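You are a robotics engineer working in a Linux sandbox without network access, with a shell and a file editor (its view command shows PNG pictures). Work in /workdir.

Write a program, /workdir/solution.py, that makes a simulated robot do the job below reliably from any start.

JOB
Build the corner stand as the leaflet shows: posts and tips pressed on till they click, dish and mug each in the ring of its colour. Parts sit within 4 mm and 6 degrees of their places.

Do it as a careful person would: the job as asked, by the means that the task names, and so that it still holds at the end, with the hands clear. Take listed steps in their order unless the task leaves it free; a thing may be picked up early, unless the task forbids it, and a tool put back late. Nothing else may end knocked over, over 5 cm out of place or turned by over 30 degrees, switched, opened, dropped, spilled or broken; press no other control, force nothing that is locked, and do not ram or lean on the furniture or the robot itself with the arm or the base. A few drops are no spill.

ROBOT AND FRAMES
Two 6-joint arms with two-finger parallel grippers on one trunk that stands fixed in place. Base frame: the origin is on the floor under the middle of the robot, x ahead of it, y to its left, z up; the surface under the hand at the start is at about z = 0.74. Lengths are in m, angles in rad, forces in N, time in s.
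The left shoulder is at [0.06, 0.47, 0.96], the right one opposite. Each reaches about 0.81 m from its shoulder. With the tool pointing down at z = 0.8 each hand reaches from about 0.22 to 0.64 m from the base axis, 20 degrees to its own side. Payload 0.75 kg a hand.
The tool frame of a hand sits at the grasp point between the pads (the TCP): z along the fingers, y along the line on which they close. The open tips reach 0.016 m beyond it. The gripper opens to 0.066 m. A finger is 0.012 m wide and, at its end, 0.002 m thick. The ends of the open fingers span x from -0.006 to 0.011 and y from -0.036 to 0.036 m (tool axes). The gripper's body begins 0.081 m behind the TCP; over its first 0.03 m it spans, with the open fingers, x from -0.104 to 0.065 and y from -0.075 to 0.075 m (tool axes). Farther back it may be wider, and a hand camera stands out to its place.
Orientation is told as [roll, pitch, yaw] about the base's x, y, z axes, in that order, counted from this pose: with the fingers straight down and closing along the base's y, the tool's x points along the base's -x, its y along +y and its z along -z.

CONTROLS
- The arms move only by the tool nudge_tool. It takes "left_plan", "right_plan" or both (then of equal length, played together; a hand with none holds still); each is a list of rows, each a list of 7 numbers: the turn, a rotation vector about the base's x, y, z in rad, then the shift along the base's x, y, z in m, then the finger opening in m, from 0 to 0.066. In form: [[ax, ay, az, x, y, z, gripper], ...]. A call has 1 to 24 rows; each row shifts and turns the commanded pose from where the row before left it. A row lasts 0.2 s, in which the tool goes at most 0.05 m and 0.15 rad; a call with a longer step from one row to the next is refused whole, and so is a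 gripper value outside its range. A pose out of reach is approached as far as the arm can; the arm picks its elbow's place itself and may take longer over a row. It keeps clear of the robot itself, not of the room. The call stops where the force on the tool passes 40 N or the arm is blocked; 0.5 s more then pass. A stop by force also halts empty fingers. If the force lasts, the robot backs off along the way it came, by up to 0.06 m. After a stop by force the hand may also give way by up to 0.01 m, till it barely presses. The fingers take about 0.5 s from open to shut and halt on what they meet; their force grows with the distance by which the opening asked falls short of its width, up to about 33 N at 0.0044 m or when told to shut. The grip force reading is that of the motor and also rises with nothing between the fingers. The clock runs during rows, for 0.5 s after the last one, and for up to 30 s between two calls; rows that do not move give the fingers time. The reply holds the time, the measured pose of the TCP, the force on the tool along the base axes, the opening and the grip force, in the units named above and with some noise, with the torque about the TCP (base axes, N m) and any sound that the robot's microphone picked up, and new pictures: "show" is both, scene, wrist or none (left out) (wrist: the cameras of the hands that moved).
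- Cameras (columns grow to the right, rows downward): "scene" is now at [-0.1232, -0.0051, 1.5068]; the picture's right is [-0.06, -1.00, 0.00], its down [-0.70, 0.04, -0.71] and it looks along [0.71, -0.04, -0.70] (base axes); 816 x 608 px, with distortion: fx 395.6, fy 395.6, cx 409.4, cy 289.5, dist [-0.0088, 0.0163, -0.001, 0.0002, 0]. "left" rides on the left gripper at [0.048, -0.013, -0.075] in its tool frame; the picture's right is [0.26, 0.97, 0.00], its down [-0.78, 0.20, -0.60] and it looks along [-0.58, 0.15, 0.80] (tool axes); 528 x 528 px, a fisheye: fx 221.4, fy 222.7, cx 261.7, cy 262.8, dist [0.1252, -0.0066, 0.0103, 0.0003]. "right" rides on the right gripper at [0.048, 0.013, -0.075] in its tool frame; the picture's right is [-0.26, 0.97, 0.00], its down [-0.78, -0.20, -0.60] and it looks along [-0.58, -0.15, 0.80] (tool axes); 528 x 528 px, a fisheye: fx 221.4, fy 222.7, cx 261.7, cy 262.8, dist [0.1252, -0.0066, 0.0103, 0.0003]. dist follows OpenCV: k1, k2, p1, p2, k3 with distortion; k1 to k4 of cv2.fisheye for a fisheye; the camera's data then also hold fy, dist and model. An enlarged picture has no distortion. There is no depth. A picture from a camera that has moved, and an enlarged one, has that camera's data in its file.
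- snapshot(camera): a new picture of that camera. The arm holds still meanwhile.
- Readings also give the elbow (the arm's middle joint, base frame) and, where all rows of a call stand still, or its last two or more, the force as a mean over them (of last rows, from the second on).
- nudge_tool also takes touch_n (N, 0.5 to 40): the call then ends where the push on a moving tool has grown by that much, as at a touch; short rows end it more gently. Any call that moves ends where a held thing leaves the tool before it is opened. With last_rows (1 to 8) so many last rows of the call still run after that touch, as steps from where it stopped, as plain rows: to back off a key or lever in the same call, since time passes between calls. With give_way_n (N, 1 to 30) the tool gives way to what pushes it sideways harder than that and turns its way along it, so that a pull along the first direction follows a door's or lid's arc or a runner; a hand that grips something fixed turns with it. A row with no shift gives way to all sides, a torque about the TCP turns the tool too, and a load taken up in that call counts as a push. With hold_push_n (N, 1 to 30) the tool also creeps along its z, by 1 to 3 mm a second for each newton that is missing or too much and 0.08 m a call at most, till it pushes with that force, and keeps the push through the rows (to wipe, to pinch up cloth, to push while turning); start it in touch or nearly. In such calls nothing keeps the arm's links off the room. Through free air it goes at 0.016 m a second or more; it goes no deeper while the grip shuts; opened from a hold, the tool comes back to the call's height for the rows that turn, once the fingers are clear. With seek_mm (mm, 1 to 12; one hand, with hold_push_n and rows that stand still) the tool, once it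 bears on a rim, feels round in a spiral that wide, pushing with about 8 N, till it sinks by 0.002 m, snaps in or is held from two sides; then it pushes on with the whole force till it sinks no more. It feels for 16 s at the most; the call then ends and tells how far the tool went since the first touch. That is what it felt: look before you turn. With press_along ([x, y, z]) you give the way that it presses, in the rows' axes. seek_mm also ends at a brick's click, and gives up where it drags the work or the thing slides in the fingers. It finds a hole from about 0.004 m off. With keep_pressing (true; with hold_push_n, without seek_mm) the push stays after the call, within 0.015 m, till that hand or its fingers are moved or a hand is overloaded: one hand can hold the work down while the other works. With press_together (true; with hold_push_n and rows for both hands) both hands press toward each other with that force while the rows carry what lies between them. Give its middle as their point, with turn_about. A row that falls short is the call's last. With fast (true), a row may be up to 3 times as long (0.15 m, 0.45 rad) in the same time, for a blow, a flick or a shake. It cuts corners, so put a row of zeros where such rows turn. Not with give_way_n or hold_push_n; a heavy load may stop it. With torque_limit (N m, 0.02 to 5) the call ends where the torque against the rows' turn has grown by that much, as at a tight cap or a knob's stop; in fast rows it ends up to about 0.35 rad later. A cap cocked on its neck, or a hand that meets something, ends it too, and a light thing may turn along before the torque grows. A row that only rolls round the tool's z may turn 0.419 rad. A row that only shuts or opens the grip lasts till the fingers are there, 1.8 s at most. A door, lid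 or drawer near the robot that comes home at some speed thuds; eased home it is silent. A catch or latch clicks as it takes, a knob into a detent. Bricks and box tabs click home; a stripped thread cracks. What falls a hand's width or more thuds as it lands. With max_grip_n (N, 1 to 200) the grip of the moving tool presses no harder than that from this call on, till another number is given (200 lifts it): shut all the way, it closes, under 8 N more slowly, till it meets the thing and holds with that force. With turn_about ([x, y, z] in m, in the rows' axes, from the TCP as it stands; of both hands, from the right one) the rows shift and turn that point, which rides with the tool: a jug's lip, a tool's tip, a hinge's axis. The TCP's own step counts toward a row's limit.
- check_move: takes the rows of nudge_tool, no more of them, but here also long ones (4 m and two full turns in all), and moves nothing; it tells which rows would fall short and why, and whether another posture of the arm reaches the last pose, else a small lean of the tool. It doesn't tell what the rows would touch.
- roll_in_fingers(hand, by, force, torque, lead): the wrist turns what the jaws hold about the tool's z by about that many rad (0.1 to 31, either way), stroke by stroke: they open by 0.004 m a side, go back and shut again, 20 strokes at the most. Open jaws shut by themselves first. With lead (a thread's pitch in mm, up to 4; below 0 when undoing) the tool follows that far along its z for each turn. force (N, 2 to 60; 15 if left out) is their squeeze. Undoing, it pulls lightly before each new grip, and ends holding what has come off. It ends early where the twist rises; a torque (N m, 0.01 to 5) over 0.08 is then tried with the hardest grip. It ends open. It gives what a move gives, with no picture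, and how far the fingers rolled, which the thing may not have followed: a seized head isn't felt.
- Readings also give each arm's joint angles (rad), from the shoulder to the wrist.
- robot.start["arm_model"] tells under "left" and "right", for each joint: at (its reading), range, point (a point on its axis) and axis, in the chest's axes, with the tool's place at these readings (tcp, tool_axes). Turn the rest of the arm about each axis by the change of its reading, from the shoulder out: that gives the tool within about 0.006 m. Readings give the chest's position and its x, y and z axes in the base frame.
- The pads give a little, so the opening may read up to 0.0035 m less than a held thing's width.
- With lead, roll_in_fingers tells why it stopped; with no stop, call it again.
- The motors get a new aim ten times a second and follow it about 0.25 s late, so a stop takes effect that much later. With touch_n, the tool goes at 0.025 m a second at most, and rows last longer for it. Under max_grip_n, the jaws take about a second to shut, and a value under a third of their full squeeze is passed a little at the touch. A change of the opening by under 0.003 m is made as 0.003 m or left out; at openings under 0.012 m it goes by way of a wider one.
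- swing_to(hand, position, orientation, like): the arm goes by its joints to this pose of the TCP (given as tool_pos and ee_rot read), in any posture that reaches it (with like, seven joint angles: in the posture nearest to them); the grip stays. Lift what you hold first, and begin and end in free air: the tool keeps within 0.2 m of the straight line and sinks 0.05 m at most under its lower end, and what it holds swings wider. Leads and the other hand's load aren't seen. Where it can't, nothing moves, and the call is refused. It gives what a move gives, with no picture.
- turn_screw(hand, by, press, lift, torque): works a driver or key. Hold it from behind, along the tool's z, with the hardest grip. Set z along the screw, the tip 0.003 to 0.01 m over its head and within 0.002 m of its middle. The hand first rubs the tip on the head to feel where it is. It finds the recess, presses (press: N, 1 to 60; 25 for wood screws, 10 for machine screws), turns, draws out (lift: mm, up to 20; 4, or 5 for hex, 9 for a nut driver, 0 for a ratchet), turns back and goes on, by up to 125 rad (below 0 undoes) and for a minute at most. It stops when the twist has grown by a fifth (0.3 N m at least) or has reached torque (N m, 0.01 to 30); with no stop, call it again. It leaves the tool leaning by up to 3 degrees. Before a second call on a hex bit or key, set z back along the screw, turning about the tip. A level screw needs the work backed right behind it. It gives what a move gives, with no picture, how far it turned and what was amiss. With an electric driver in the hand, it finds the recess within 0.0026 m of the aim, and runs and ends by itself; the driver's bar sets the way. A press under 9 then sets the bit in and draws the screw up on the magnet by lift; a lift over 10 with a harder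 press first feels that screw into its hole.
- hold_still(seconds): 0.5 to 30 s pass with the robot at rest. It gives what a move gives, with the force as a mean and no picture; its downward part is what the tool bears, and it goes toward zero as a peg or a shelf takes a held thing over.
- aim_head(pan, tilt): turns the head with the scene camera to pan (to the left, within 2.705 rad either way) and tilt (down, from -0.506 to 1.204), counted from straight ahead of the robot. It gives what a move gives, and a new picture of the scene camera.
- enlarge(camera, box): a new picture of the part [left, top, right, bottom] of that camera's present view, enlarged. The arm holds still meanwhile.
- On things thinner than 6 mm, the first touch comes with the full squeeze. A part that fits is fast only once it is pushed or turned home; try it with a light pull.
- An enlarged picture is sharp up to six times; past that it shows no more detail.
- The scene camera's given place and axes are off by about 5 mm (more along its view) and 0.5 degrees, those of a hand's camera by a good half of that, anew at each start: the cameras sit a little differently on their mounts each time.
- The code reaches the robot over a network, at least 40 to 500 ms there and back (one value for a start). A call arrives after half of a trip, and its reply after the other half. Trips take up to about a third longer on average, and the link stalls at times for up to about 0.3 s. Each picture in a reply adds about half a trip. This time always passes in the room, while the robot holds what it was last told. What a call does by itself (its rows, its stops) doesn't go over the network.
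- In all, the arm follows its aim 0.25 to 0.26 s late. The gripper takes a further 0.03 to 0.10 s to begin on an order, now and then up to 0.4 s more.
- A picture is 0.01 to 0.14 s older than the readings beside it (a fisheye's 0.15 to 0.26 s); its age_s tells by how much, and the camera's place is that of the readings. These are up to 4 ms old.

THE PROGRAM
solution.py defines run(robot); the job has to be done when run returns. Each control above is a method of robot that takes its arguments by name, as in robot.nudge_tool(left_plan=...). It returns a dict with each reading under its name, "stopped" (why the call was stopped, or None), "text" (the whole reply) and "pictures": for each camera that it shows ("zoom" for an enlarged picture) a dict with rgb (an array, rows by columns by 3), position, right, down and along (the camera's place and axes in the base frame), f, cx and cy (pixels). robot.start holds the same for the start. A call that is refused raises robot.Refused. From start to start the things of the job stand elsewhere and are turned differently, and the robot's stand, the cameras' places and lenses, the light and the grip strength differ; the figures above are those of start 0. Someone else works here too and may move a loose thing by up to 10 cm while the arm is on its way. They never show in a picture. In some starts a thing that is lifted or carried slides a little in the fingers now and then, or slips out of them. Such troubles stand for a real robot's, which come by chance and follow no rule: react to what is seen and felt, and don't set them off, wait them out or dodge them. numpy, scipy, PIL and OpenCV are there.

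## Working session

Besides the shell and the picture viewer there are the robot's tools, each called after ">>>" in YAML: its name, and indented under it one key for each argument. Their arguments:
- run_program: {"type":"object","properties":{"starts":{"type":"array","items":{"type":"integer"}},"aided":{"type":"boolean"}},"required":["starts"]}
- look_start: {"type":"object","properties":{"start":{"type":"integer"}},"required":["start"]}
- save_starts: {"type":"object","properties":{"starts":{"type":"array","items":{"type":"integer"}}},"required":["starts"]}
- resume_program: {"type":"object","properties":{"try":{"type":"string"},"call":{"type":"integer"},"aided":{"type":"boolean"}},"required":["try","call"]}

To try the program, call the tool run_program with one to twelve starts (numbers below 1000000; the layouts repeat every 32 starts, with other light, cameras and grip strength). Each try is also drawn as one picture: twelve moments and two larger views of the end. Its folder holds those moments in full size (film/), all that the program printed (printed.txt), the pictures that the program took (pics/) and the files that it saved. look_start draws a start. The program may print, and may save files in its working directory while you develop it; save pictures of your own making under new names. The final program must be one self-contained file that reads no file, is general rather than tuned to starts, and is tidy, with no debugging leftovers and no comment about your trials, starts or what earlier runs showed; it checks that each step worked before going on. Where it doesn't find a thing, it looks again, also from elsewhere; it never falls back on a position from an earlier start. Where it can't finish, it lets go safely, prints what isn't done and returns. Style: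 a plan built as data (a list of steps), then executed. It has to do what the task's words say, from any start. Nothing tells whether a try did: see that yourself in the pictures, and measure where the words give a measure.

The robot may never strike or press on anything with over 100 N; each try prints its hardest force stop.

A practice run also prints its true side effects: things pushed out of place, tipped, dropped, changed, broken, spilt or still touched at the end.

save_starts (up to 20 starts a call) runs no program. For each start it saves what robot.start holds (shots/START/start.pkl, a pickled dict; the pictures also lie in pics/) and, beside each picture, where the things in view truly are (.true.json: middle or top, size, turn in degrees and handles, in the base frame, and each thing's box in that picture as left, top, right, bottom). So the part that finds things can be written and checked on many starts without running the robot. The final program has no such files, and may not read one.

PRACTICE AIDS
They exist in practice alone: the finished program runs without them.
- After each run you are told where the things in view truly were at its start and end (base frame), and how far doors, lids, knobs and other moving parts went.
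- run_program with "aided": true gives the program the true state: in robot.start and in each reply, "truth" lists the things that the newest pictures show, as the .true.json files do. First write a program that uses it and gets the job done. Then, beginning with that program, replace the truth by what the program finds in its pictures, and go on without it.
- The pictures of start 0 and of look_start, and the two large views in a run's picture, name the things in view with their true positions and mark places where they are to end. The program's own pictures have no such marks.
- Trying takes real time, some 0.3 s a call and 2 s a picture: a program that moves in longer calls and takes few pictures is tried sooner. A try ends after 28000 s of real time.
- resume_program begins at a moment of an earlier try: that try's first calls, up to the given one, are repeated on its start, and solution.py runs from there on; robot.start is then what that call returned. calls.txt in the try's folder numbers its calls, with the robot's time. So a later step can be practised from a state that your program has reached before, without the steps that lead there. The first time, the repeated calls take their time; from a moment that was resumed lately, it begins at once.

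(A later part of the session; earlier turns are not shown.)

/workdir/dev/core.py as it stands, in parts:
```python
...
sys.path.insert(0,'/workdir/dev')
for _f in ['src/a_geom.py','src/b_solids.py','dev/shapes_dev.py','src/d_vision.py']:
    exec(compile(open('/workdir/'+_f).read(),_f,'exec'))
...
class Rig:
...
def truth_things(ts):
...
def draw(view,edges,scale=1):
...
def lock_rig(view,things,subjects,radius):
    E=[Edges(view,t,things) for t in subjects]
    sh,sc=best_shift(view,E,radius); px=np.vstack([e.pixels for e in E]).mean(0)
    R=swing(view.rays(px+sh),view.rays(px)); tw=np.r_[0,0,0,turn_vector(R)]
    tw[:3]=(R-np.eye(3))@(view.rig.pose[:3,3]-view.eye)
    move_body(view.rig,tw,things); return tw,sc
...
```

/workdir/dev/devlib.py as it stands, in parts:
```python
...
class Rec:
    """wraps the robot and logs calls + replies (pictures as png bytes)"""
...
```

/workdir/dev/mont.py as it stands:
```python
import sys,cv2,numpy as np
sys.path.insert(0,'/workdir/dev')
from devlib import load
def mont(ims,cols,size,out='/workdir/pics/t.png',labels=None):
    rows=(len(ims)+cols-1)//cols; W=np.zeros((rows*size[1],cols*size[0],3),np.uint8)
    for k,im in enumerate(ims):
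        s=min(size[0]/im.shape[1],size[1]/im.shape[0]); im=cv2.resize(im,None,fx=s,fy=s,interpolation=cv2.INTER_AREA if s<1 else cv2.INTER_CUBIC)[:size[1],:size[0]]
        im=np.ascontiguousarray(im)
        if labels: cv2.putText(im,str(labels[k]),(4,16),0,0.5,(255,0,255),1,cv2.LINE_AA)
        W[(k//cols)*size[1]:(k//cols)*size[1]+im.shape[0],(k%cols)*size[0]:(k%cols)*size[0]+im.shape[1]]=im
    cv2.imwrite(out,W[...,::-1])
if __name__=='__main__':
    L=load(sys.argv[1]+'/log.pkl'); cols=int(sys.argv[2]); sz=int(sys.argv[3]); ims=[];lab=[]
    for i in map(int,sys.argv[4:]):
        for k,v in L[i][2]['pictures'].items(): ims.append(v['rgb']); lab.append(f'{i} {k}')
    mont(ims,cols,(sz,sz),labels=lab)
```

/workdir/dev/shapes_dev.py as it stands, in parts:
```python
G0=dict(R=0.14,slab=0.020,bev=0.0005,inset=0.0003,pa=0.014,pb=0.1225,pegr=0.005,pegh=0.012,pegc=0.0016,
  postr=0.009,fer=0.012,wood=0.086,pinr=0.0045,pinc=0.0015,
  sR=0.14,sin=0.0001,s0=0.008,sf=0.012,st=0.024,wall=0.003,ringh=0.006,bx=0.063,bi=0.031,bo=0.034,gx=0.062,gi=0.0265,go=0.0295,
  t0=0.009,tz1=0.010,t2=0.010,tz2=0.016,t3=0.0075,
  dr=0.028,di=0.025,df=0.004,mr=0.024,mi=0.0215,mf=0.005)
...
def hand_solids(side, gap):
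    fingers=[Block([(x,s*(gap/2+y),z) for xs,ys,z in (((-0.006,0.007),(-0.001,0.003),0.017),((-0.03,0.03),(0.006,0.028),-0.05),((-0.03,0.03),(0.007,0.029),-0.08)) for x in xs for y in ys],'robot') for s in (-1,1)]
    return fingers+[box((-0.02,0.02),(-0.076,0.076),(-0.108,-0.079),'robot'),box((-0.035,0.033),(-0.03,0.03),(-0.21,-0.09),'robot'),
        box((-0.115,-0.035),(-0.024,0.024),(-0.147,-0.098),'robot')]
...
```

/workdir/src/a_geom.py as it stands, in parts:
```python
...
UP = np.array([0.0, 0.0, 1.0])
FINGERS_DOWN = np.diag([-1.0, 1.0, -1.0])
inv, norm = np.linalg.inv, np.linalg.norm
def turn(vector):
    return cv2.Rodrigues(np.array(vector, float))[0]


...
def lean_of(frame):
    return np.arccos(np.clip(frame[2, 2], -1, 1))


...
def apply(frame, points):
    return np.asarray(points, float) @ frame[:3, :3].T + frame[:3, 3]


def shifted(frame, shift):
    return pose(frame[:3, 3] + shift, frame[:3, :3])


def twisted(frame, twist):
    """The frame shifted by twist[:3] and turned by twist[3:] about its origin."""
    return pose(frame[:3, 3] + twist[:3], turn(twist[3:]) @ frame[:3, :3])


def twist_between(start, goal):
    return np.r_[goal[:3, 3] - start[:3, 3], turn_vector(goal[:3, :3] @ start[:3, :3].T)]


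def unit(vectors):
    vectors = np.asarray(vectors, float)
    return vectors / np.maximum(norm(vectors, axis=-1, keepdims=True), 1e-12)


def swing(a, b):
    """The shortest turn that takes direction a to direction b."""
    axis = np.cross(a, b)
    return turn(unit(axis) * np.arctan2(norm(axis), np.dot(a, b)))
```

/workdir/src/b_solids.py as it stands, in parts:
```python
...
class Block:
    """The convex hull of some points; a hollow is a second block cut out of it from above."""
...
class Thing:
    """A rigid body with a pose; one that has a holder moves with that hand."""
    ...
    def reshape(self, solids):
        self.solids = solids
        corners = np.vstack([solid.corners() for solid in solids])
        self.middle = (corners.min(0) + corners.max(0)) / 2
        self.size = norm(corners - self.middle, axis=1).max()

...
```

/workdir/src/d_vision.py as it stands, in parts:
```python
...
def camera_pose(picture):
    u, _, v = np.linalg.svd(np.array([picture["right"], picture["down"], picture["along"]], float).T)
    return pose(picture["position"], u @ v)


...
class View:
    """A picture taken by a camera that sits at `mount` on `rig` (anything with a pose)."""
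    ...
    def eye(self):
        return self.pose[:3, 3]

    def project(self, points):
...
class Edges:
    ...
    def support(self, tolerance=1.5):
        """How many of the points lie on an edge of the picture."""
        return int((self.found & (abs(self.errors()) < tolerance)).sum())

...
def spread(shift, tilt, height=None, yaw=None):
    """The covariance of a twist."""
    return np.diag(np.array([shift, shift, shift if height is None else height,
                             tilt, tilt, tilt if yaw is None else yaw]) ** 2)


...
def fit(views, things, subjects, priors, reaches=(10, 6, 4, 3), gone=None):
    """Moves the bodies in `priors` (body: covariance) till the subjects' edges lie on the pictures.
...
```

```bash
cd /workdir
cat > src/e_arm.py <<'EOF'


# ----------------------------------------------------------------------------
# The arms
# ----------------------------------------------------------------------------

OPEN = 0.066
SLACK = np.array([1.4, 11.0, 5.0, 2.2, 2.8, 1.8]) * 1e-3  # half of each joint's friction band, rad
ROW_SHIFT, ROW_TURN, MAX_ROWS = 0.04, 0.12, 24


class Trouble(Exception):
    """A step did not go as planned."""


def hand_axes(heading, lean, roll=0.0):
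    """The tool's axes with the fingers leaning from straight down toward a heading."""
    return turn(heading * UP) @ turn((0, -lean, 0)) @ FINGERS_DOWN @ turn(roll * UP)


class Arm:
    """One arm. Its `pose` is where the tool truly is: the readings, corrected by what the cameras saw."""

    def __init__(self, robot, name):
        self.robot, self.name = robot, name
        self.side = 1 if name == "left" else -1
        model, chest = robot.start["arm_model"][name], np.array(robot.start["chest position"])
        self.zero, self.limits, self.points, self.axes = (
            np.delete(np.array(model[key], float), 2, 0) for key in ("at", "range", "point", "axis"))
        self.points += chest
        u, _, v = np.linalg.svd(np.array(model["tool_axes"], float).T)
        self.zero_pose = pose(model["tcp"] + chest, u @ v)
        self.shoulder = self.points[1]
        self.wrist = apply(inv(self.zero_pose), self.points[4])
        self.span = norm(self.points[2] - self.points[1]) + norm(self.points[4] - self.points[2])
        self.mount = inv(self.zero_pose) @ camera_pose(robot.start["pictures"][name])
        # Errors of the readings: in the joints, in the tool's frame, and one that wanders as the arm moves.
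        self.error = np.zeros(18)
        self.wander = spread(0.0012, 0.007)
        self.covariance = block_diag(np.diag(np.array([0.025, 0.01, 0.015, 0.06, 0.03, 0.03]) ** 2),
                                     spread(0.003, 0.012), self.wander)
        self.slack, self.opening, self.joints = np.zeros(6), OPEN, self.zero
        self.hand = Thing("hand", np.eye(4), hand_solids(self.side, OPEN))
        self.links = Thing("links", np.eye(4), self.hand.solids)
        self.held = None
        self.read(robot.start)

    @property
    def pose(self):
        return self.hand.pose

    def chain(self, joints):
        """The tool's pose by the readings alone, and each joint's point and axis."""
        carried, points, axes = np.eye(4), [], []
        for point, axis, angle in zip(self.points, self.axes, joints - self.zero):
            points.append(apply(carried, point))
            axes.append(carried[:3, :3] @ axis)
            spin = turn(unit(axis) * angle)
            carried = carried @ pose(point - spin @ point, spin)
        return carried @ self.zero_pose, np.array(points), np.array(axes)

    def jacobian(self, joints):
        tool, points, axes = self.chain(joints)
        return np.vstack([np.cross(axes, tool[:3, 3] - points).T, axes.T])

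    def read_pose(self, joints):
        return self.chain(joints)[0]

    def true_pose(self, joints):
        in_joints, in_tool, wandering = self.error.reshape(3, 6)
        return twisted(self.read_pose(joints + in_joints) @ twisted(np.eye(4), in_tool), wandering)

    def solve(self, goal, joints, forward):
        for _ in range(40):
            miss = twist_between(forward(joints), goal)
            if abs(miss).max() < 1e-5:
                break
            jacobian = self.jacobian(joints)
            step = np.linalg.solve(jacobian.T @ jacobian + 1e-5 * np.eye(6), jacobian.T @ miss)
            joints = joints + step * min(1, 0.3 / abs(step).max())
        return joints

    def stretch(self, frame):
        """How far the wrist is from the shoulder with the tool at that pose."""
        return norm(apply(frame, self.wrist) - self.shoulder)

    def heading(self, point):
        return np.arctan2(point[1] - self.shoulder[1], point[0] - self.shoulder[0])

    def read(self, reply):
        self.reply = reply
        reading = pose(self.reading("tool_pos"),
                       Rotation.from_euler("xyz", self.reading("ee_rot")).as_matrix() @ FINGERS_DOWN)
        joints = self.solve(reading, np.delete(self.reading("joint angles"), 2), self.read_pose)
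        kept = np.exp(-norm(joints - self.joints) / 1.0)
        fade = np.r_[np.ones(12), np.full(6, kept)]
        self.error = fade * self.error
        self.covariance = np.outer(fade, fade) * self.covariance
        self.covariance[12:, 12:] += (1 - kept ** 2) * self.wander
        self.joints, self.gap = joints, float(self.reading("finger_gap"))
        before, self.hand.pose = self.pose, self.true_pose(joints)
        if self.held:
            self.held.pose = self.pose @ inv(before) @ self.held.pose
        self.hand.reshape(hand_solids(self.side, self.gap))
        self.links.reshape(link_solids(self.chain(joints + self.error[:6])[1]))

    def reading(self, name):
        return np.array(self.reply[f"{self.name}_{name}"], float)

    def error_slopes(self):
        axes = self.pose[:3, :3]
        return np.hstack([self.jacobian(self.joints + self.error[:6]), block_diag(axes, axes), np.eye(6)])

    def doubt(self):
        """The covariance of the tool's true pose."""
        slopes = self.error_slopes()
        return slopes @ self.covariance @ slopes.T + spread(0.0002, 0.001)

    def learn(self, doubt_after):
        """Takes over a pose of the hand that was found in a picture."""
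        slopes, doubt = self.error_slopes(), self.doubt()
        gain = self.covariance @ slopes.T @ inv(doubt)
        for _ in range(3):
            self.error = self.error + gain @ twist_between(self.true_pose(self.joints), self.pose)
        self.error[12:] += twist_between(self.true_pose(self.joints), self.pose)
        self.covariance = self.covariance - gain @ (doubt - doubt_after) @ gain.T

    def send(self, rows, **options):
        """Plays rows of (shift, turn) with the opening that is set."""
        plan = [[*map(float, row[3:]), *map(float, row[:3]), float(self.opening)] for row in rows]
        for first in range(0, len(plan), MAX_ROWS):
            self.read(self.robot.nudge_tool(**{f"{self.name}_plan": plan[first:first + MAX_ROWS]}, **options))
            if self.reply["stopped"]:
                break
        return self.reply

    def rows_through(self, path, row_shift=ROW_SHIFT):
        """Rows that lead through a list of joint angles, with each joint's friction band taken up."""
        rows, joints = [], self.joints
        aim = self.read_pose(joints + self.slack * SLACK)
        for target in path:
            step = target - joints
            self.slack = np.where(abs(step) > 2e-4, np.sign(step), self.slack)
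            goal = self.read_pose(target + self.slack * SLACK)
            twist = twist_between(aim, goal)
            count = int(max(norm(twist[:3]) / row_shift, norm(twist[3:]) / ROW_TURN)) + 1
            rows += [twist / count] * count
            joints, aim = target, goal
        return rows

    def move(self, *goals, row_shift=ROW_SHIFT, **options):
        """Takes the tool along straight lines through some true poses."""
        path, start, joints = [], self.pose, self.joints
        for goal in goals:
            twist = twist_between(start, goal)
            count = int(max(norm(twist[:3]) / row_shift, norm(twist[3:]) / ROW_TURN) / 0.8) + 1
            for share in np.arange(1, count + 1) / count:
                joints = self.solve(twisted(start, share * twist), joints, self.true_pose)
                path.append(joints)
            start = goal
        rows = self.rows_through(path, row_shift)
        rows[-1:] = [rows[-1] * share for share in (0.6, 0.3, 0.1)]
        return self.send(rows, **options)

    def settle(self, goal, point=np.zeros(3), across=0.0005, height=0.0015, angle=0.012, tries=6):
        """Brings a point of the tool to where it would be at the goal; tells whether it got there."""
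        tolerance = np.array([across, across, height, angle, angle, angle])
        for attempt in range(tries + 1):
            miss = twist_between(self.pose @ pose(point), goal @ pose(point))
            arrived = norm(miss[:2]) < across and (abs(miss) < tolerance).all()
            if arrived or attempt == tries:
                return arrived
            jacobian = self.jacobian(self.joints + self.error[:6])
            jacobian[:3] += np.cross(jacobian[3:].T, self.pose[:3, :3] @ point).T
            step = self.least_step(jacobian / tolerance[:, None], miss / tolerance)
            row, = self.rows_through([self.joints + step], 1.0)[:1]
            self.send([row * share for share in (0.5, 0.35, 0.15, 0.0)])

    def least_step(self, jacobian, miss):
        """The joints' step for a small miss; a joint turns back through its friction band only if it must."""
        best = None
        for still in itertools.product((False, True), repeat=6):
            if all(still):
                continue
            moving = ~np.array(still)
            step = np.zeros(6)
            step[moving] = np.linalg.lstsq(jacobian[:, moving], miss, rcond=None)[0]
            scatter = moving * (0.0003 + 0.15 * abs(step) + 0.2 * SLACK * abs(np.sign(step) - self.slack))
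            cost = norm(jacobian @ step - miss) ** 2 + norm(jacobian * scatter) ** 2
            if best is None or cost < best[0]:
                best = cost, step
        return best[1]

    def grip(self, opening, **options):
        self.opening = opening
        return self.send([np.zeros(6)], **options)
EOF
cat >> dev/shapes_dev.py <<'EOF'
def link_solids(points):
    cube=np.array(list(itertools.product((-1,1),repeat=3)))
    return [Block(np.vstack([a+r*cube,b+r*cube]),'robot') for a,b,r in ((points[1],points[2],0.035),(points[2],points[4],0.032))]
EOF
sed -i "s#'src/d_vision.py'\]#'src/d_vision.py','src/e_arm.py']#" dev/core.py
cat > dev/exp.py <<'EOF'
from core import *
class X:
    def __init__(s,robot):
        s.robot=robot=Rec(robot); s.arms={h:Arm(robot,h) for h in('left','right')}; s.k=0
    def begin(s):
        for a in s.arms.values(): s.park(a)
        r=s.robot.snapshot(camera='scene'); s.parts=truth_things(r['truth'])
        s.head=Rig(camera_pose(r['pictures']['scene'])); s.head0=s.head.pose.copy()
        v=View(r['pictures']['scene'],s.head); sub=[t for t in s.parts if t.kind not in('table','tray')]
        lock_rig(v,s.things,sub,12); fit([v],s.things,sub,{s.head:spread(0.005,0.01)},(5,4,3)); s.scene=v
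    @property
    def things(s): return s.parts+[x for a in s.arms.values() for x in (a.hand,a.links)]
    def all(s,k): return [t for t in s.parts if t.kind==k]
    def park(s,a):
        p=[0.3,0.42*a.side,1.05]; a.move(pose(p,hand_axes(a.heading(p),0)))
    def box(s,v,pts,minw=88):
        u=v.project(np.array(pts)); lo,hi=u.min(0),u.max(0); asp=v.size/v.size[0]
        w=min(max(((hi-lo)/asp).max()*1.15+10,minw),v.size[0]); c=np.clip((lo+hi)/2,w*asp/2,v.size-w*asp/2)
        return [int(x) for x in (*(c-w*asp/2),*(c+w*asp/2))]
    def hview(s,a,pts=None):
        if pts is None: r=s.robot.snapshot(camera=a.name); return View(r['pictures'][a.name],a.hand,a.mount)
        v=View(s.robot.start['pictures'][a.name],a.hand,a.mount)
        r=s.robot.enlarge(camera=a.name,box=s.box(v,pts)); return View(r['pictures']['zoom'],a.hand,a.mount)
    def sview(s,pts):
        r=s.robot.enlarge(camera='scene',box=s.box(s.scene,pts,136)); return View(r['pictures']['zoom'],s.head)
    def save(s,views,E,tag):
        for v in views:
            s.k+=1; cv2.imwrite(f'dbg{s.k:03d}_{tag}.jpg',draw(v,E)[...,::-1])
    def locate(s,a,radius=30,tag='loc'):
        v=s.hview(a); near=[t for t in s.parts if t.kind not in('table','tray') and norm(t.centre-v.eye)<0.33 and not t.holder]
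        before=a.pose; D=a.doubt(); lock_rig(v,s.things,near,radius)
        E,C=fit([v],s.things,near,{a.hand:D},(10,8,6,4,3),{a.hand:twist_between(before,a.pose)}); a.learn(C[a.hand]+spread(0.001,0.005)*0.3)
        print(tag,'%.2f'%(sum(e.support() for e in E)/sum(len(e.local) for e in E)),mm(twist_between(before,a.pose))); s.save([v],E,tag)
    def truth(s,r,name,near):
        ts=[t for t in r.get('truth',[]) if t['name']==name]
        t=min(ts,key=lambda t:norm(np.array(t['centre'])-near)) if ts else None
        return t and (t['centre'],t['tilt'])
def mm(t): return (np.array(t)*[1e3,1e3,1e3,57.3,57.3,57.3][:len(t)]).round(1)
def say(tag,a):
    r=a.reply; extra=[l for l in r['text'].split('\n') if not l.startswith(('left_','right_','time','chest','head','left joints','right joints'))]
    print(tag,'t',r['time'],'F',a.reading('ft_force'),'T',a.reading('torque'),'gap',a.gap,a.reading('gripper_force'),'|',r['stopped'],extra)
EOF
cat > solution.py <<'EOF'
import sys; sys.path.insert(0,'/workdir/dev')
from exp import *
def run(robot):
    x=X(robot); x.begin(); a=x.arms['right']; base,=x.all('base')
    posts=sorted(x.all('post'),key=lambda t:norm(t.place-a.shoulder))
    for post,peg,lean in zip(posts,[(G0['pa'],G0['pa']),(G0['pa'],G0['pb']),(G0['pb'],G0['pa'])],(0.62,0.4,0.25)):
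        grasp=lambda up=0: pose(post.place+(0.068+up)*UP,hand_axes(a.heading(post.place),lean))
        a.opening=0.04; a.move(shifted(a.pose,[0,0,max(0,0.95-a.pose[2,3])]),grasp(0.13),grasp(0.06)); a.send([np.zeros(6)]); x.locate(a)
        a.move(grasp(0.03)); a.send([np.zeros(6)]); x.locate(a,10)
        a.move(grasp(0.003),row_shift=0.015); n=x.robot.n; ok=a.settle(grasp(),across=0.001); print('settle',ok,x.robot.n-n,mm(twist_between(a.pose,grasp())))
        a.grip(0); say('grip',a); post.holder=a.hand; a.held=post
        a.move(shifted(a.pose,0.02*UP),row_shift=0.008); say('lift',a); a.move(shifted(a.pose,0.10*UP))
        def goal(up):
            seat=apply(base.pose,[*peg,G0['slab']]); inh=inv(a.pose)@post.pose
            R=hand_axes(a.heading(seat),lean); R=swing(R@inh[:3,2],UP)@R
            return pose(seat+up*UP-R@inh[:3,3],R),inh[:3,3],seat
        a.move(goal(0.14)[0],goal(0.035)[0]); a.send([np.zeros(6)]); x.locate(a,15)
        for up in (0.026,0.016,0.016):
            seat=goal(0)[2]; pts=[seat+[dx,dy,0] for dx in(-0.02,0.02) for dy in(-0.02,0.02)]+[apply(post.pose,[0,0,0.06])]
            views=[x.hview(a,pts),x.sview(pts)]; b=(a.pose,post.pose,base.pose)
            E,C=fit(views,x.things,[post,base],{a.hand:a.doubt(),post:spread(0.003,0.05),base:spread(0.001,1e-4,1e-4,0.003)},(14,10,7,5,3)); a.learn(C[a.hand]); x.save(views,E,'place')
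            print('fit',[(e.thing.kind,e.support(),len(e.local)) for e in E],'hand',mm(twist_between(b[0],a.pose)),'post',mm(twist_between(b[1],post.pose)),'base',mm(twist_between(b[2],base.pose)[:3]))
            g,pt,seat=goal(up); print('   off',mm(post.place-seat),'lean %.1f'%np.degrees(lean_of(post.pose)),'inhand',mm(inv(a.pose)[:3,:3]@(apply(post.pose,[0,0,0.068])-a.pose[:3,3])))
            n=x.robot.n; ok=a.settle(g,pt); print('   settle',ok,x.robot.n-n,mm(post.place-seat),mm(twist_between(a.pose,g)))
        for F in (4,8,12,16,22,30):
            a.send([np.zeros(6)]*8,hold_push_n=F,press_along=[0,0,-1]); say(f'push {F}',a); print('     ',mm(post.place-seat),'lean %.1f'%np.degrees(lean_of(post.pose)))
            if 'click' in a.reply['text']: break
        x.save([x.sview(pts)],[],'pressed')
        a.grip(0.04); say('open',a); post.holder=a.held=None; post.pose=pose(seat)
        a.move(shifted(a.pose,0.1*UP)); r=x.robot.snapshot(camera='scene'); print('TRUTH',x.truth(r,'bamboo post',post.centre),post.centre)
EOF
```

```text
(no output)
```

>>> run_program:
  starts: [0]
  aided: true

```text
start 0: the program ran to its end; ended at 189 s after 146 calls; force stops 1, the hardest at 40 N; side effects: none; picture: runs/010_start0/film.png
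truly, at the start (base frame, m): marble stand base middle [0.444, -0.011, 0.756], turned -78.0 degrees; soap shelf middle [0.342, 0.22, 0.759], turned -90.0 degrees; mug shelf middle [0.512, 0.22, 0.758], turned -90.0 degrees; round soap dish middle [0.545, -0.211, 0.757], turned -87.0 degrees; tooth mug middle [0.668, -0.289, 0.777], turned -143.0 degrees; bamboo post middle [0.462, -0.203, 0.792], turned -87.0 degrees; bamboo post middle [0.465, -0.258, 0.792], turned -87.0 degrees; bamboo post middle [0.467, -0.313, 0.792], turned -87.0 degrees; bamboo post middle [0.397, -0.206, 0.792], turned -87.0 degrees; bamboo post middle [0.4, -0.261, 0.792], turned -87.0 degrees; bamboo post middle [0.403, -0.316, 0.792], turned -87.0 degrees; post tip middle [0.283, -0.27, 0.756], turned -163.0 degrees; post tip middle [0.359, -0.204, 0.756], turned 147.0 degrees; post tip middle [0.364, -0.324, 0.756], turned 146.0 degrees; black shelf tray middle [0.427, 0.22, 0.745], turned -90.0 degrees; black post tray middle [0.43, -0.26, 0.747], turned -87.0 degrees
truly, at the end (base frame, m): marble stand base middle [0.443, -0.02, 0.756], turned -73.0 degrees; soap shelf middle [0.342, 0.22, 0.759], turned -90.0 degrees; mug shelf middle [0.512, 0.22, 0.758], turned -90.0 degrees; tooth mug middle [0.668, -0.289, 0.777], turned -143.0 degrees; bamboo post middle [0.462, -0.203, 0.792], turned -87.0 degrees; bamboo post middle [0.465, -0.258, 0.792], turned -87.0 degrees; bamboo post middle [0.467, -0.313, 0.792], turned -87.0 degrees; bamboo post middle [0.4, -0.154, 0.757], turned 33.0 degrees; bamboo post middle [0.382, -0.208, 0.755], turned 8.0 degrees; bamboo post middle [0.48, 0.05, 0.807], turned -40.0 degrees; post tip middle [0.283, -0.27, 0.756], turned -163.0 degrees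; post tip middle [0.344, -0.208, 0.756], turned 141.0 degrees; post tip middle [0.364, -0.324, 0.756], turned 146.0 degrees; black shelf tray middle [0.427, 0.22, 0.745], turned -90.0 degrees; black post tray middle [0.43, -0.26, 0.747], turned -87.0 degrees; corner stand leaflet middle [0.745, 0.005, 0.873], turned -85.0 degrees
7 -0.01] gap 0.0394 0.0 | None ['stops so far: 1, the hardest at 40 N']
TRUTH ([0.482, 0.053, 0.807], 0) [ 0.5042 -0.0563  0.8049]
loc 0.68 [-0.   0.7 -1.6 -0.3  0.   0.2]
loc 0.59 [-0.  -0.3  1.   0.4 -0.1 -0.3]
settle True 2 [-0.2 -0.8  0.2 -0.2  0.3 -0.2]
grip t 142.4 F [ 0.4 -0.3  2. ] T [-0.07  0.07  0.01] gap 0.0 25.8 | None ['stops so far: 1, the hardest at 40 N']
lift t 144.6 F [ 0.5  0.5 -2.4] T [ 0.07 -0.09  0.01] gap 0.0 26.0 | None ['stops so far: 1, the hardest at 40 N']
loc 0.69 [-0.  -0.7 -0.7  0.   0.3 -0.4]
fit [('post', 5, 96), ('base', 93, 100), ('post', 0, 66), ('base', 120, 132)] hand [-0.1  0.2 -0.2  0.1 -0.1  0.1] post [-0.7  0.8 -0.1  0.1  0.4  0.1] base [ 0.1  1.3 -0. ]
   off [-0.3 -1.6 30.4] lean 1.0 inhand [ 0.3 -0.2 -0.4]
   settle False 6 [ 0.  -0.1 21.1] [-0.4  0.4  4.9 -0.3 -0.3  0. ]
fit [('post', 3, 100), ('base', 80, 87), ('post', 2, 62), ('base', 107, 112)] hand [-0.  -0.  -0.1  0.1 -0.   0. ] post [-0.4  1.1 -0.5  0.4  0.2  0.1] base [-0.  0.  0.]
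   off [-0.3  1.  20.6] lean 0.8 inhand [-0.   0.2  0.1]
   settle True 3 [ 0.1  0.1 14.9] [-0.2  0.2  1.1 -0.3 -0.1 -0.1]
fit [('post', 7, 107), ('base', 72, 86), ('post', 2, 27), ('base', 102, 107)] hand [-0.1 -0.1 -0.1  0.  -0.  -0. ] post [ 3.   0.5 -0.8 -1.4 -1.5 -0. ] base [ 0. -0. -0.]
   off [ 3.   0.6 14.1] lean 1.8 inhand [-2.4  0.4  1.5]
   settle False 6 [-2.1 -0.8 12.2] [ 2.3 -1.1  3.8  1.6  0.2  0.4]
push 4 t 174.7 F [1.2 1.6 0.8] T [-0.09  0.05 -0.03] gap 0.0 26.0 | None ['stops so far: 1, the hardest at 40 N']
      [0.7 5.5 7.1] lean 1.2
push 8 t 176.9 F [1.8 1.  1. ] T [-0.14  0.03  0.03] gap 0.0 25.5 | None ['stops so far: 1, the hardest at 40 N']
      [  1.2   6.5 -17.2] lean 1.4
push 12 t 179.1 F [-0.6  0.2  4.1] T [-0.08  0.08  0.01] gap 0.0 25.9 | None ['stops so far: 1, the hardest at 40 N']
      [ -2.3   9.  -50.5] lean 1.4
push 16 t 181.2 F [-6.9 -8.8 16.8] T [-0.17  0.11  0.  ] gap 0.0 25.7 | None ['stops so far: 1, the hardest at 40 N']
      [ -1.4  11.9 -51.3] lean 2.0
push 22 t 183.4 F [ -7.  -10.4  22.9] T [-0.33  0.17 -0.06] gap 0.0 25.8 | None ['stops so far: 1, the hardest at 40 N']
      [ -0.4  13.5 -51.1] lean 2.4
push 30 t 185.6 F [ -9.  -15.3  28.7] T [-0.36  0.29  0.01] gap 0.0 24.9 | None ['stops so far: 1, the hardest at 40 N']
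      [  2.6  19.2 -50.8] lean 3.7
open t 186.6 F [-11.7 -10.3  27. ] T [-0.61 -0.26 -0.27] gap 0.039 0.0 | None ['stops so far: 1, the hardest at 40 N']
TRUTH ([0.48, 0.05, 0.807], 0) [0.3747 0.0293 0.8049]
```

```bash
cd /workdir && ls && ls runs && wc -l src/*.py dev/*.py solution.py
```

```text
dev
pics
runs
shots
solution.py
src
start0
002_start1
004_start0
005_start0
006_start0
006_start4
006_start9
007_start0
008_start0
009_start1
009_start27
009_start7
010_start0
   74 src/a_geom.py
  173 src/b_solids.py
  220 src/d_vision.py
  196 src/e_arm.py
   70 dev/core.py
  129 dev/devlib.py
   41 dev/exp.py
   16 dev/mont.py
   46 dev/shapes_dev.py
   10 dev/t1.py
   22 dev/t2.py
   19 dev/t3.py
   22 dev/t4.py
   25 dev/t5.py
   16 dev/t6.py
   30 solution.py
 1109 total
```

```bash
cd /workdir && cat src/a_geom.py src/b_solids.py
```

```text
import itertools

import cv2
import numpy as np
from scipy.linalg import block_diag
from scipy.ndimage import gaussian_filter1d
from scipy.spatial import ConvexHull
from scipy.spatial.transform import Rotation

# ----------------------------------------------------------------------------
# Poses (4 x 4 matrices in the base frame)
# ----------------------------------------------------------------------------

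UP = np.array([0.0, 0.0, 1.0])
FINGERS_DOWN = np.diag([-1.0, 1.0, -1.0])
inv, norm = np.linalg.inv, np.linalg.norm


def turn(vector):
    return cv2.Rodrigues(np.array(vector, float))[0]


def turn_vector(matrix):
    return Rotation.from_matrix(matrix).as_rotvec()


def pose(position=(0, 0, 0), axes=np.eye(3)):
    result = np.eye(4)
    result[:3, :3], result[:3, 3] = axes, position
    return result


def flat_pose(x, y, z, yaw=0.0):
    return pose((x, y, z), turn(yaw * UP))


def yaw_of(frame):
    return np.arctan2(frame[1, 0], frame[0, 0])


def lean_of(frame):
    return np.arccos(np.clip(frame[2, 2], -1, 1))


def wrap(angle):
    return (angle + np.pi) % (2 * np.pi) - np.pi


def apply(frame, points):
    return np.asarray(points, float) @ frame[:3, :3].T + frame[:3, 3]


def shifted(frame, shift):
    return pose(frame[:3, 3] + shift, frame[:3, :3])


def twisted(frame, twist):
    """The frame shifted by twist[:3] and turned by twist[3:] about its origin."""
    return pose(frame[:3, 3] + twist[:3], turn(twist[3:]) @ frame[:3, :3])


def twist_between(start, goal):
    return np.r_[goal[:3, 3] - start[:3, 3], turn_vector(goal[:3, :3] @ start[:3, :3].T)]


def unit(vectors):
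    vectors = np.asarray(vectors, float)
    return vectors / np.maximum(norm(vectors, axis=-1, keepdims=True), 1e-12)


def swing(a, b):
    """The shortest turn that takes direction a to direction b."""
    axis = np.cross(a, b)
    return turn(unit(axis) * np.arctan2(norm(axis), np.dot(a, b)))


# ----------------------------------------------------------------------------
# Solids: they cast rays, give their edges and tell how near a point is
# ----------------------------------------------------------------------------

# How each material looks: brightness, orange against blue, green.
LOOKS = {
    "table": (0.62, 0.18, 0.03), "tray": (0.52, 0.0, 0.0), "marble": (0.63, 0.02, 0.0),
    "white": (0.65, 0.01, 0.0), "bamboo": (0.58, 0.32, 0.02), "steel": (0.56, 0.02, 0.0),
    "ferrule": (0.45, 0.0, 0.0), "blue": (0.58, -0.33, -0.02), "green": (0.55, 0.02, 0.26),
    "robot": (0.42, 0.0, 0.0), "paper": (0.63, 0.04, 0.01), "room": (0.60, 0.04, 0.0)}
MATERIAL = {name: number for number, name in enumerate(LOOKS)}
LOOK = np.array(list(LOOKS.values()))


class Lathe:
    """A body of revolution about an upright axis; the profile lists (radius, height, material)."""

    def __init__(self, profile, centre=(0.0, 0.0)):
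        self.centre = np.array([*centre, 0.0])
        self.r, self.z = np.array([p[:2] for p in profile], float).T
        self.materials = [MATERIAL[p[2]] for p in profile[1:]]

    def bands(self):
        return zip(self.r[:-1], self.z[:-1], self.r[1:], self.z[1:], self.materials)

    def corners(self):
        reach = self.r.max()
        return self.centre + list(itertools.product((-reach, reach), (-reach, reach),
                                                    (self.z.min(), self.z.max())))

    def cast(self, eye, rays):
        ex, ey, ez = eye - self.centre
        dx, dy, dz = rays.T
        depth, seen = np.full(len(rays), np.inf), np.zeros(len(rays), int)
        for r0, z0, r1, z1, material in self.bands():
            with np.errstate(all="ignore"):
                if z0 == z1:
                    t = (z0 - ez) / dz
                    r = np.hypot(ex + t * dx, ey + t * dy)
                    hits = [(t, (r - r0) * (r - r1) <= 0)]
                else:
                    slope = (r1 - r0) / (z1 - z0)
                    r = r0 + slope * (ez - z0)
                    a = dx * dx + dy * dy - (slope * dz) ** 2
                    b = ex * dx + ey * dy - r * slope * dz
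                    root = np.sqrt(b * b - a * (ex * ex + ey * ey - r * r))
                    hits = [(t, (ez + t * dz - z0) * (ez + t * dz - z1) <= 0)
                            for t in ((-b - root) / a, (-b + root) / a)]
                for t, within in hits:
                    nearer = within & (t > 0) & (t < depth)
                    depth[nearer], seen[nearer] = t[nearer], material
        return depth, seen

    def edges(self, eye, spacing):
        """Points and directions along the rings and along the outline as seen from eye."""
        for r, z in set(zip(self.r, self.z)):
            if r > 0:
                angle = np.linspace(0, 2 * np.pi, max(12, int(2 * np.pi * r / spacing)), False)
                out = np.stack([np.cos(angle), np.sin(angle), 0 * angle], -1)
                yield self.centre + r * out + z * UP, np.cross(UP, out)
        ex, ey, ez = eye - self.centre
        for r0, z0, r1, z1, _ in self.bands():
            if z0 == z1:
                continue
            slope = (r1 - r0) / (z1 - z0)
            cosine = (r0 + slope * (ez - z0)) / max(np.hypot(ex, ey), 1e-9)
            count = int(abs(z1 - z0) / spacing)
            if abs(cosine) < 1 and count:
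                share = ((np.arange(count) + 0.5) / count)[:, None]
                for side in (-1, 1):
                    angle = np.arctan2(ey, ex) + side * np.arccos(cosine)
                    out = np.array([np.cos(angle), np.sin(angle), 0.0])
                    a, b = r0 * out + z0 * UP, r1 * out + z1 * UP
                    yield self.centre + a + share * (b - a), np.tile(unit(b - a), (count, 1))

    def distance(self, points):
        """Distance to the cylinder that encloses the body."""
        p = points - self.centre
        side = np.hypot(p[:, 0], p[:, 1]) - self.r.max()
        end = np.maximum(self.z.min() - p[:, 2], p[:, 2] - self.z.max())
        return np.hypot(np.maximum(side, 0), np.maximum(end, 0)) + np.minimum(np.maximum(side, end), 0)


class Block:
    """The convex hull of some points; a hollow is a second block cut out of it from above."""

    def __init__(self, points, material, outlines=(), hollow=None):
        self.points = np.array(points, float)
        self.planes = np.unique(ConvexHull(self.points).equations.round(7), axis=0)
        self.material, self.outlines, self.hollow = MATERIAL[material], outlines, hollow

    def corners(self):
        return self.points

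    def crossing(self, eye, rays):
        """Where the rays enter and leave the hull."""
        height = self.planes[:, :3] @ eye + self.planes[:, 3]
        rate = rays @ self.planes[:, :3].T
        t = -height / np.where(rate == 0, 1e-12, rate)
        return np.where(rate < 0, t, -np.inf).max(1), np.where(rate >= 0, t, np.inf).min(1)

    def cast(self, eye, rays):
        enter, leave = self.crossing(eye, rays)
        if self.hollow:
            start, end = self.hollow.crossing(eye, rays)
            enter = np.where((start <= enter) & (enter < end), end, enter)
        return np.where((0 < enter) & (enter < leave), enter, np.inf), np.full(len(rays), self.material)

    def edges(self, eye, spacing):
        for line in self.outlines:
            for a, b in zip(line[:-1], line[1:]):
                count = max(1, round(norm(b - a) / spacing))
                share = ((np.arange(count) + 0.5) / count)[:, None]
                yield a + share * (b - a), np.tile(unit(b - a), (count, 1))

    def distance(self, points):
        """At most the distance to the body; below zero inside it."""
        outer = (points @ self.planes[:, :3].T + self.planes[:, 3]).max(1)
        return np.maximum(outer, -self.hollow.distance(points)) if self.hollow else outer


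def box(x, y, z, material):
    return Block(list(itertools.product(x, y, z)), material)


def level(outline, z):
    return np.c_[outline, np.full(len(outline), z)]


class Thing:
    """A rigid body with a pose; one that has a holder moves with that hand."""

    def __init__(self, kind, frame, solids=None):
        self.kind, self.pose, self.holder = kind, frame, None
        self.reshape(solids or SHAPES[kind])

    def reshape(self, solids):
        self.solids = solids
        corners = np.vstack([solid.corners() for solid in solids])
        self.middle = (corners.min(0) + corners.max(0)) / 2
        self.size = norm(corners - self.middle, axis=1).max()

    @property
    def place(self):
        return self.pose[:3, 3]

    @property
    def centre(self):
        return apply(self.pose, self.middle)

    def distance(self, points):
        local = apply(inv(self.pose), points)
        return np.min([solid.distance(local) for solid in self.solids], axis=0)


def cast(things, eye, rays):
    """For each ray: how far it goes, the material it meets and the index of that thing."""
    depth = np.full(len(rays), np.inf)
    material, owner = np.full(len(rays), MATERIAL["room"]), np.full(len(rays), -1)
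    for index, thing in enumerate(things):
        offset = thing.centre - eye
        near = np.flatnonzero(offset @ offset - np.maximum(rays @ offset, 0) ** 2 < thing.size ** 2)
        if not len(near):
            continue
        local_eye, local_rays = apply(inv(thing.pose), eye), rays[near] @ thing.pose[:3, :3]
        for solid in thing.solids:
            t, seen = solid.cast(local_eye, local_rays)
            nearer = t < depth[near]
            which = near[nearer]
            depth[which], material[which], owner[which] = t[nearer], seen[nearer], index
    return depth, material, owner
```

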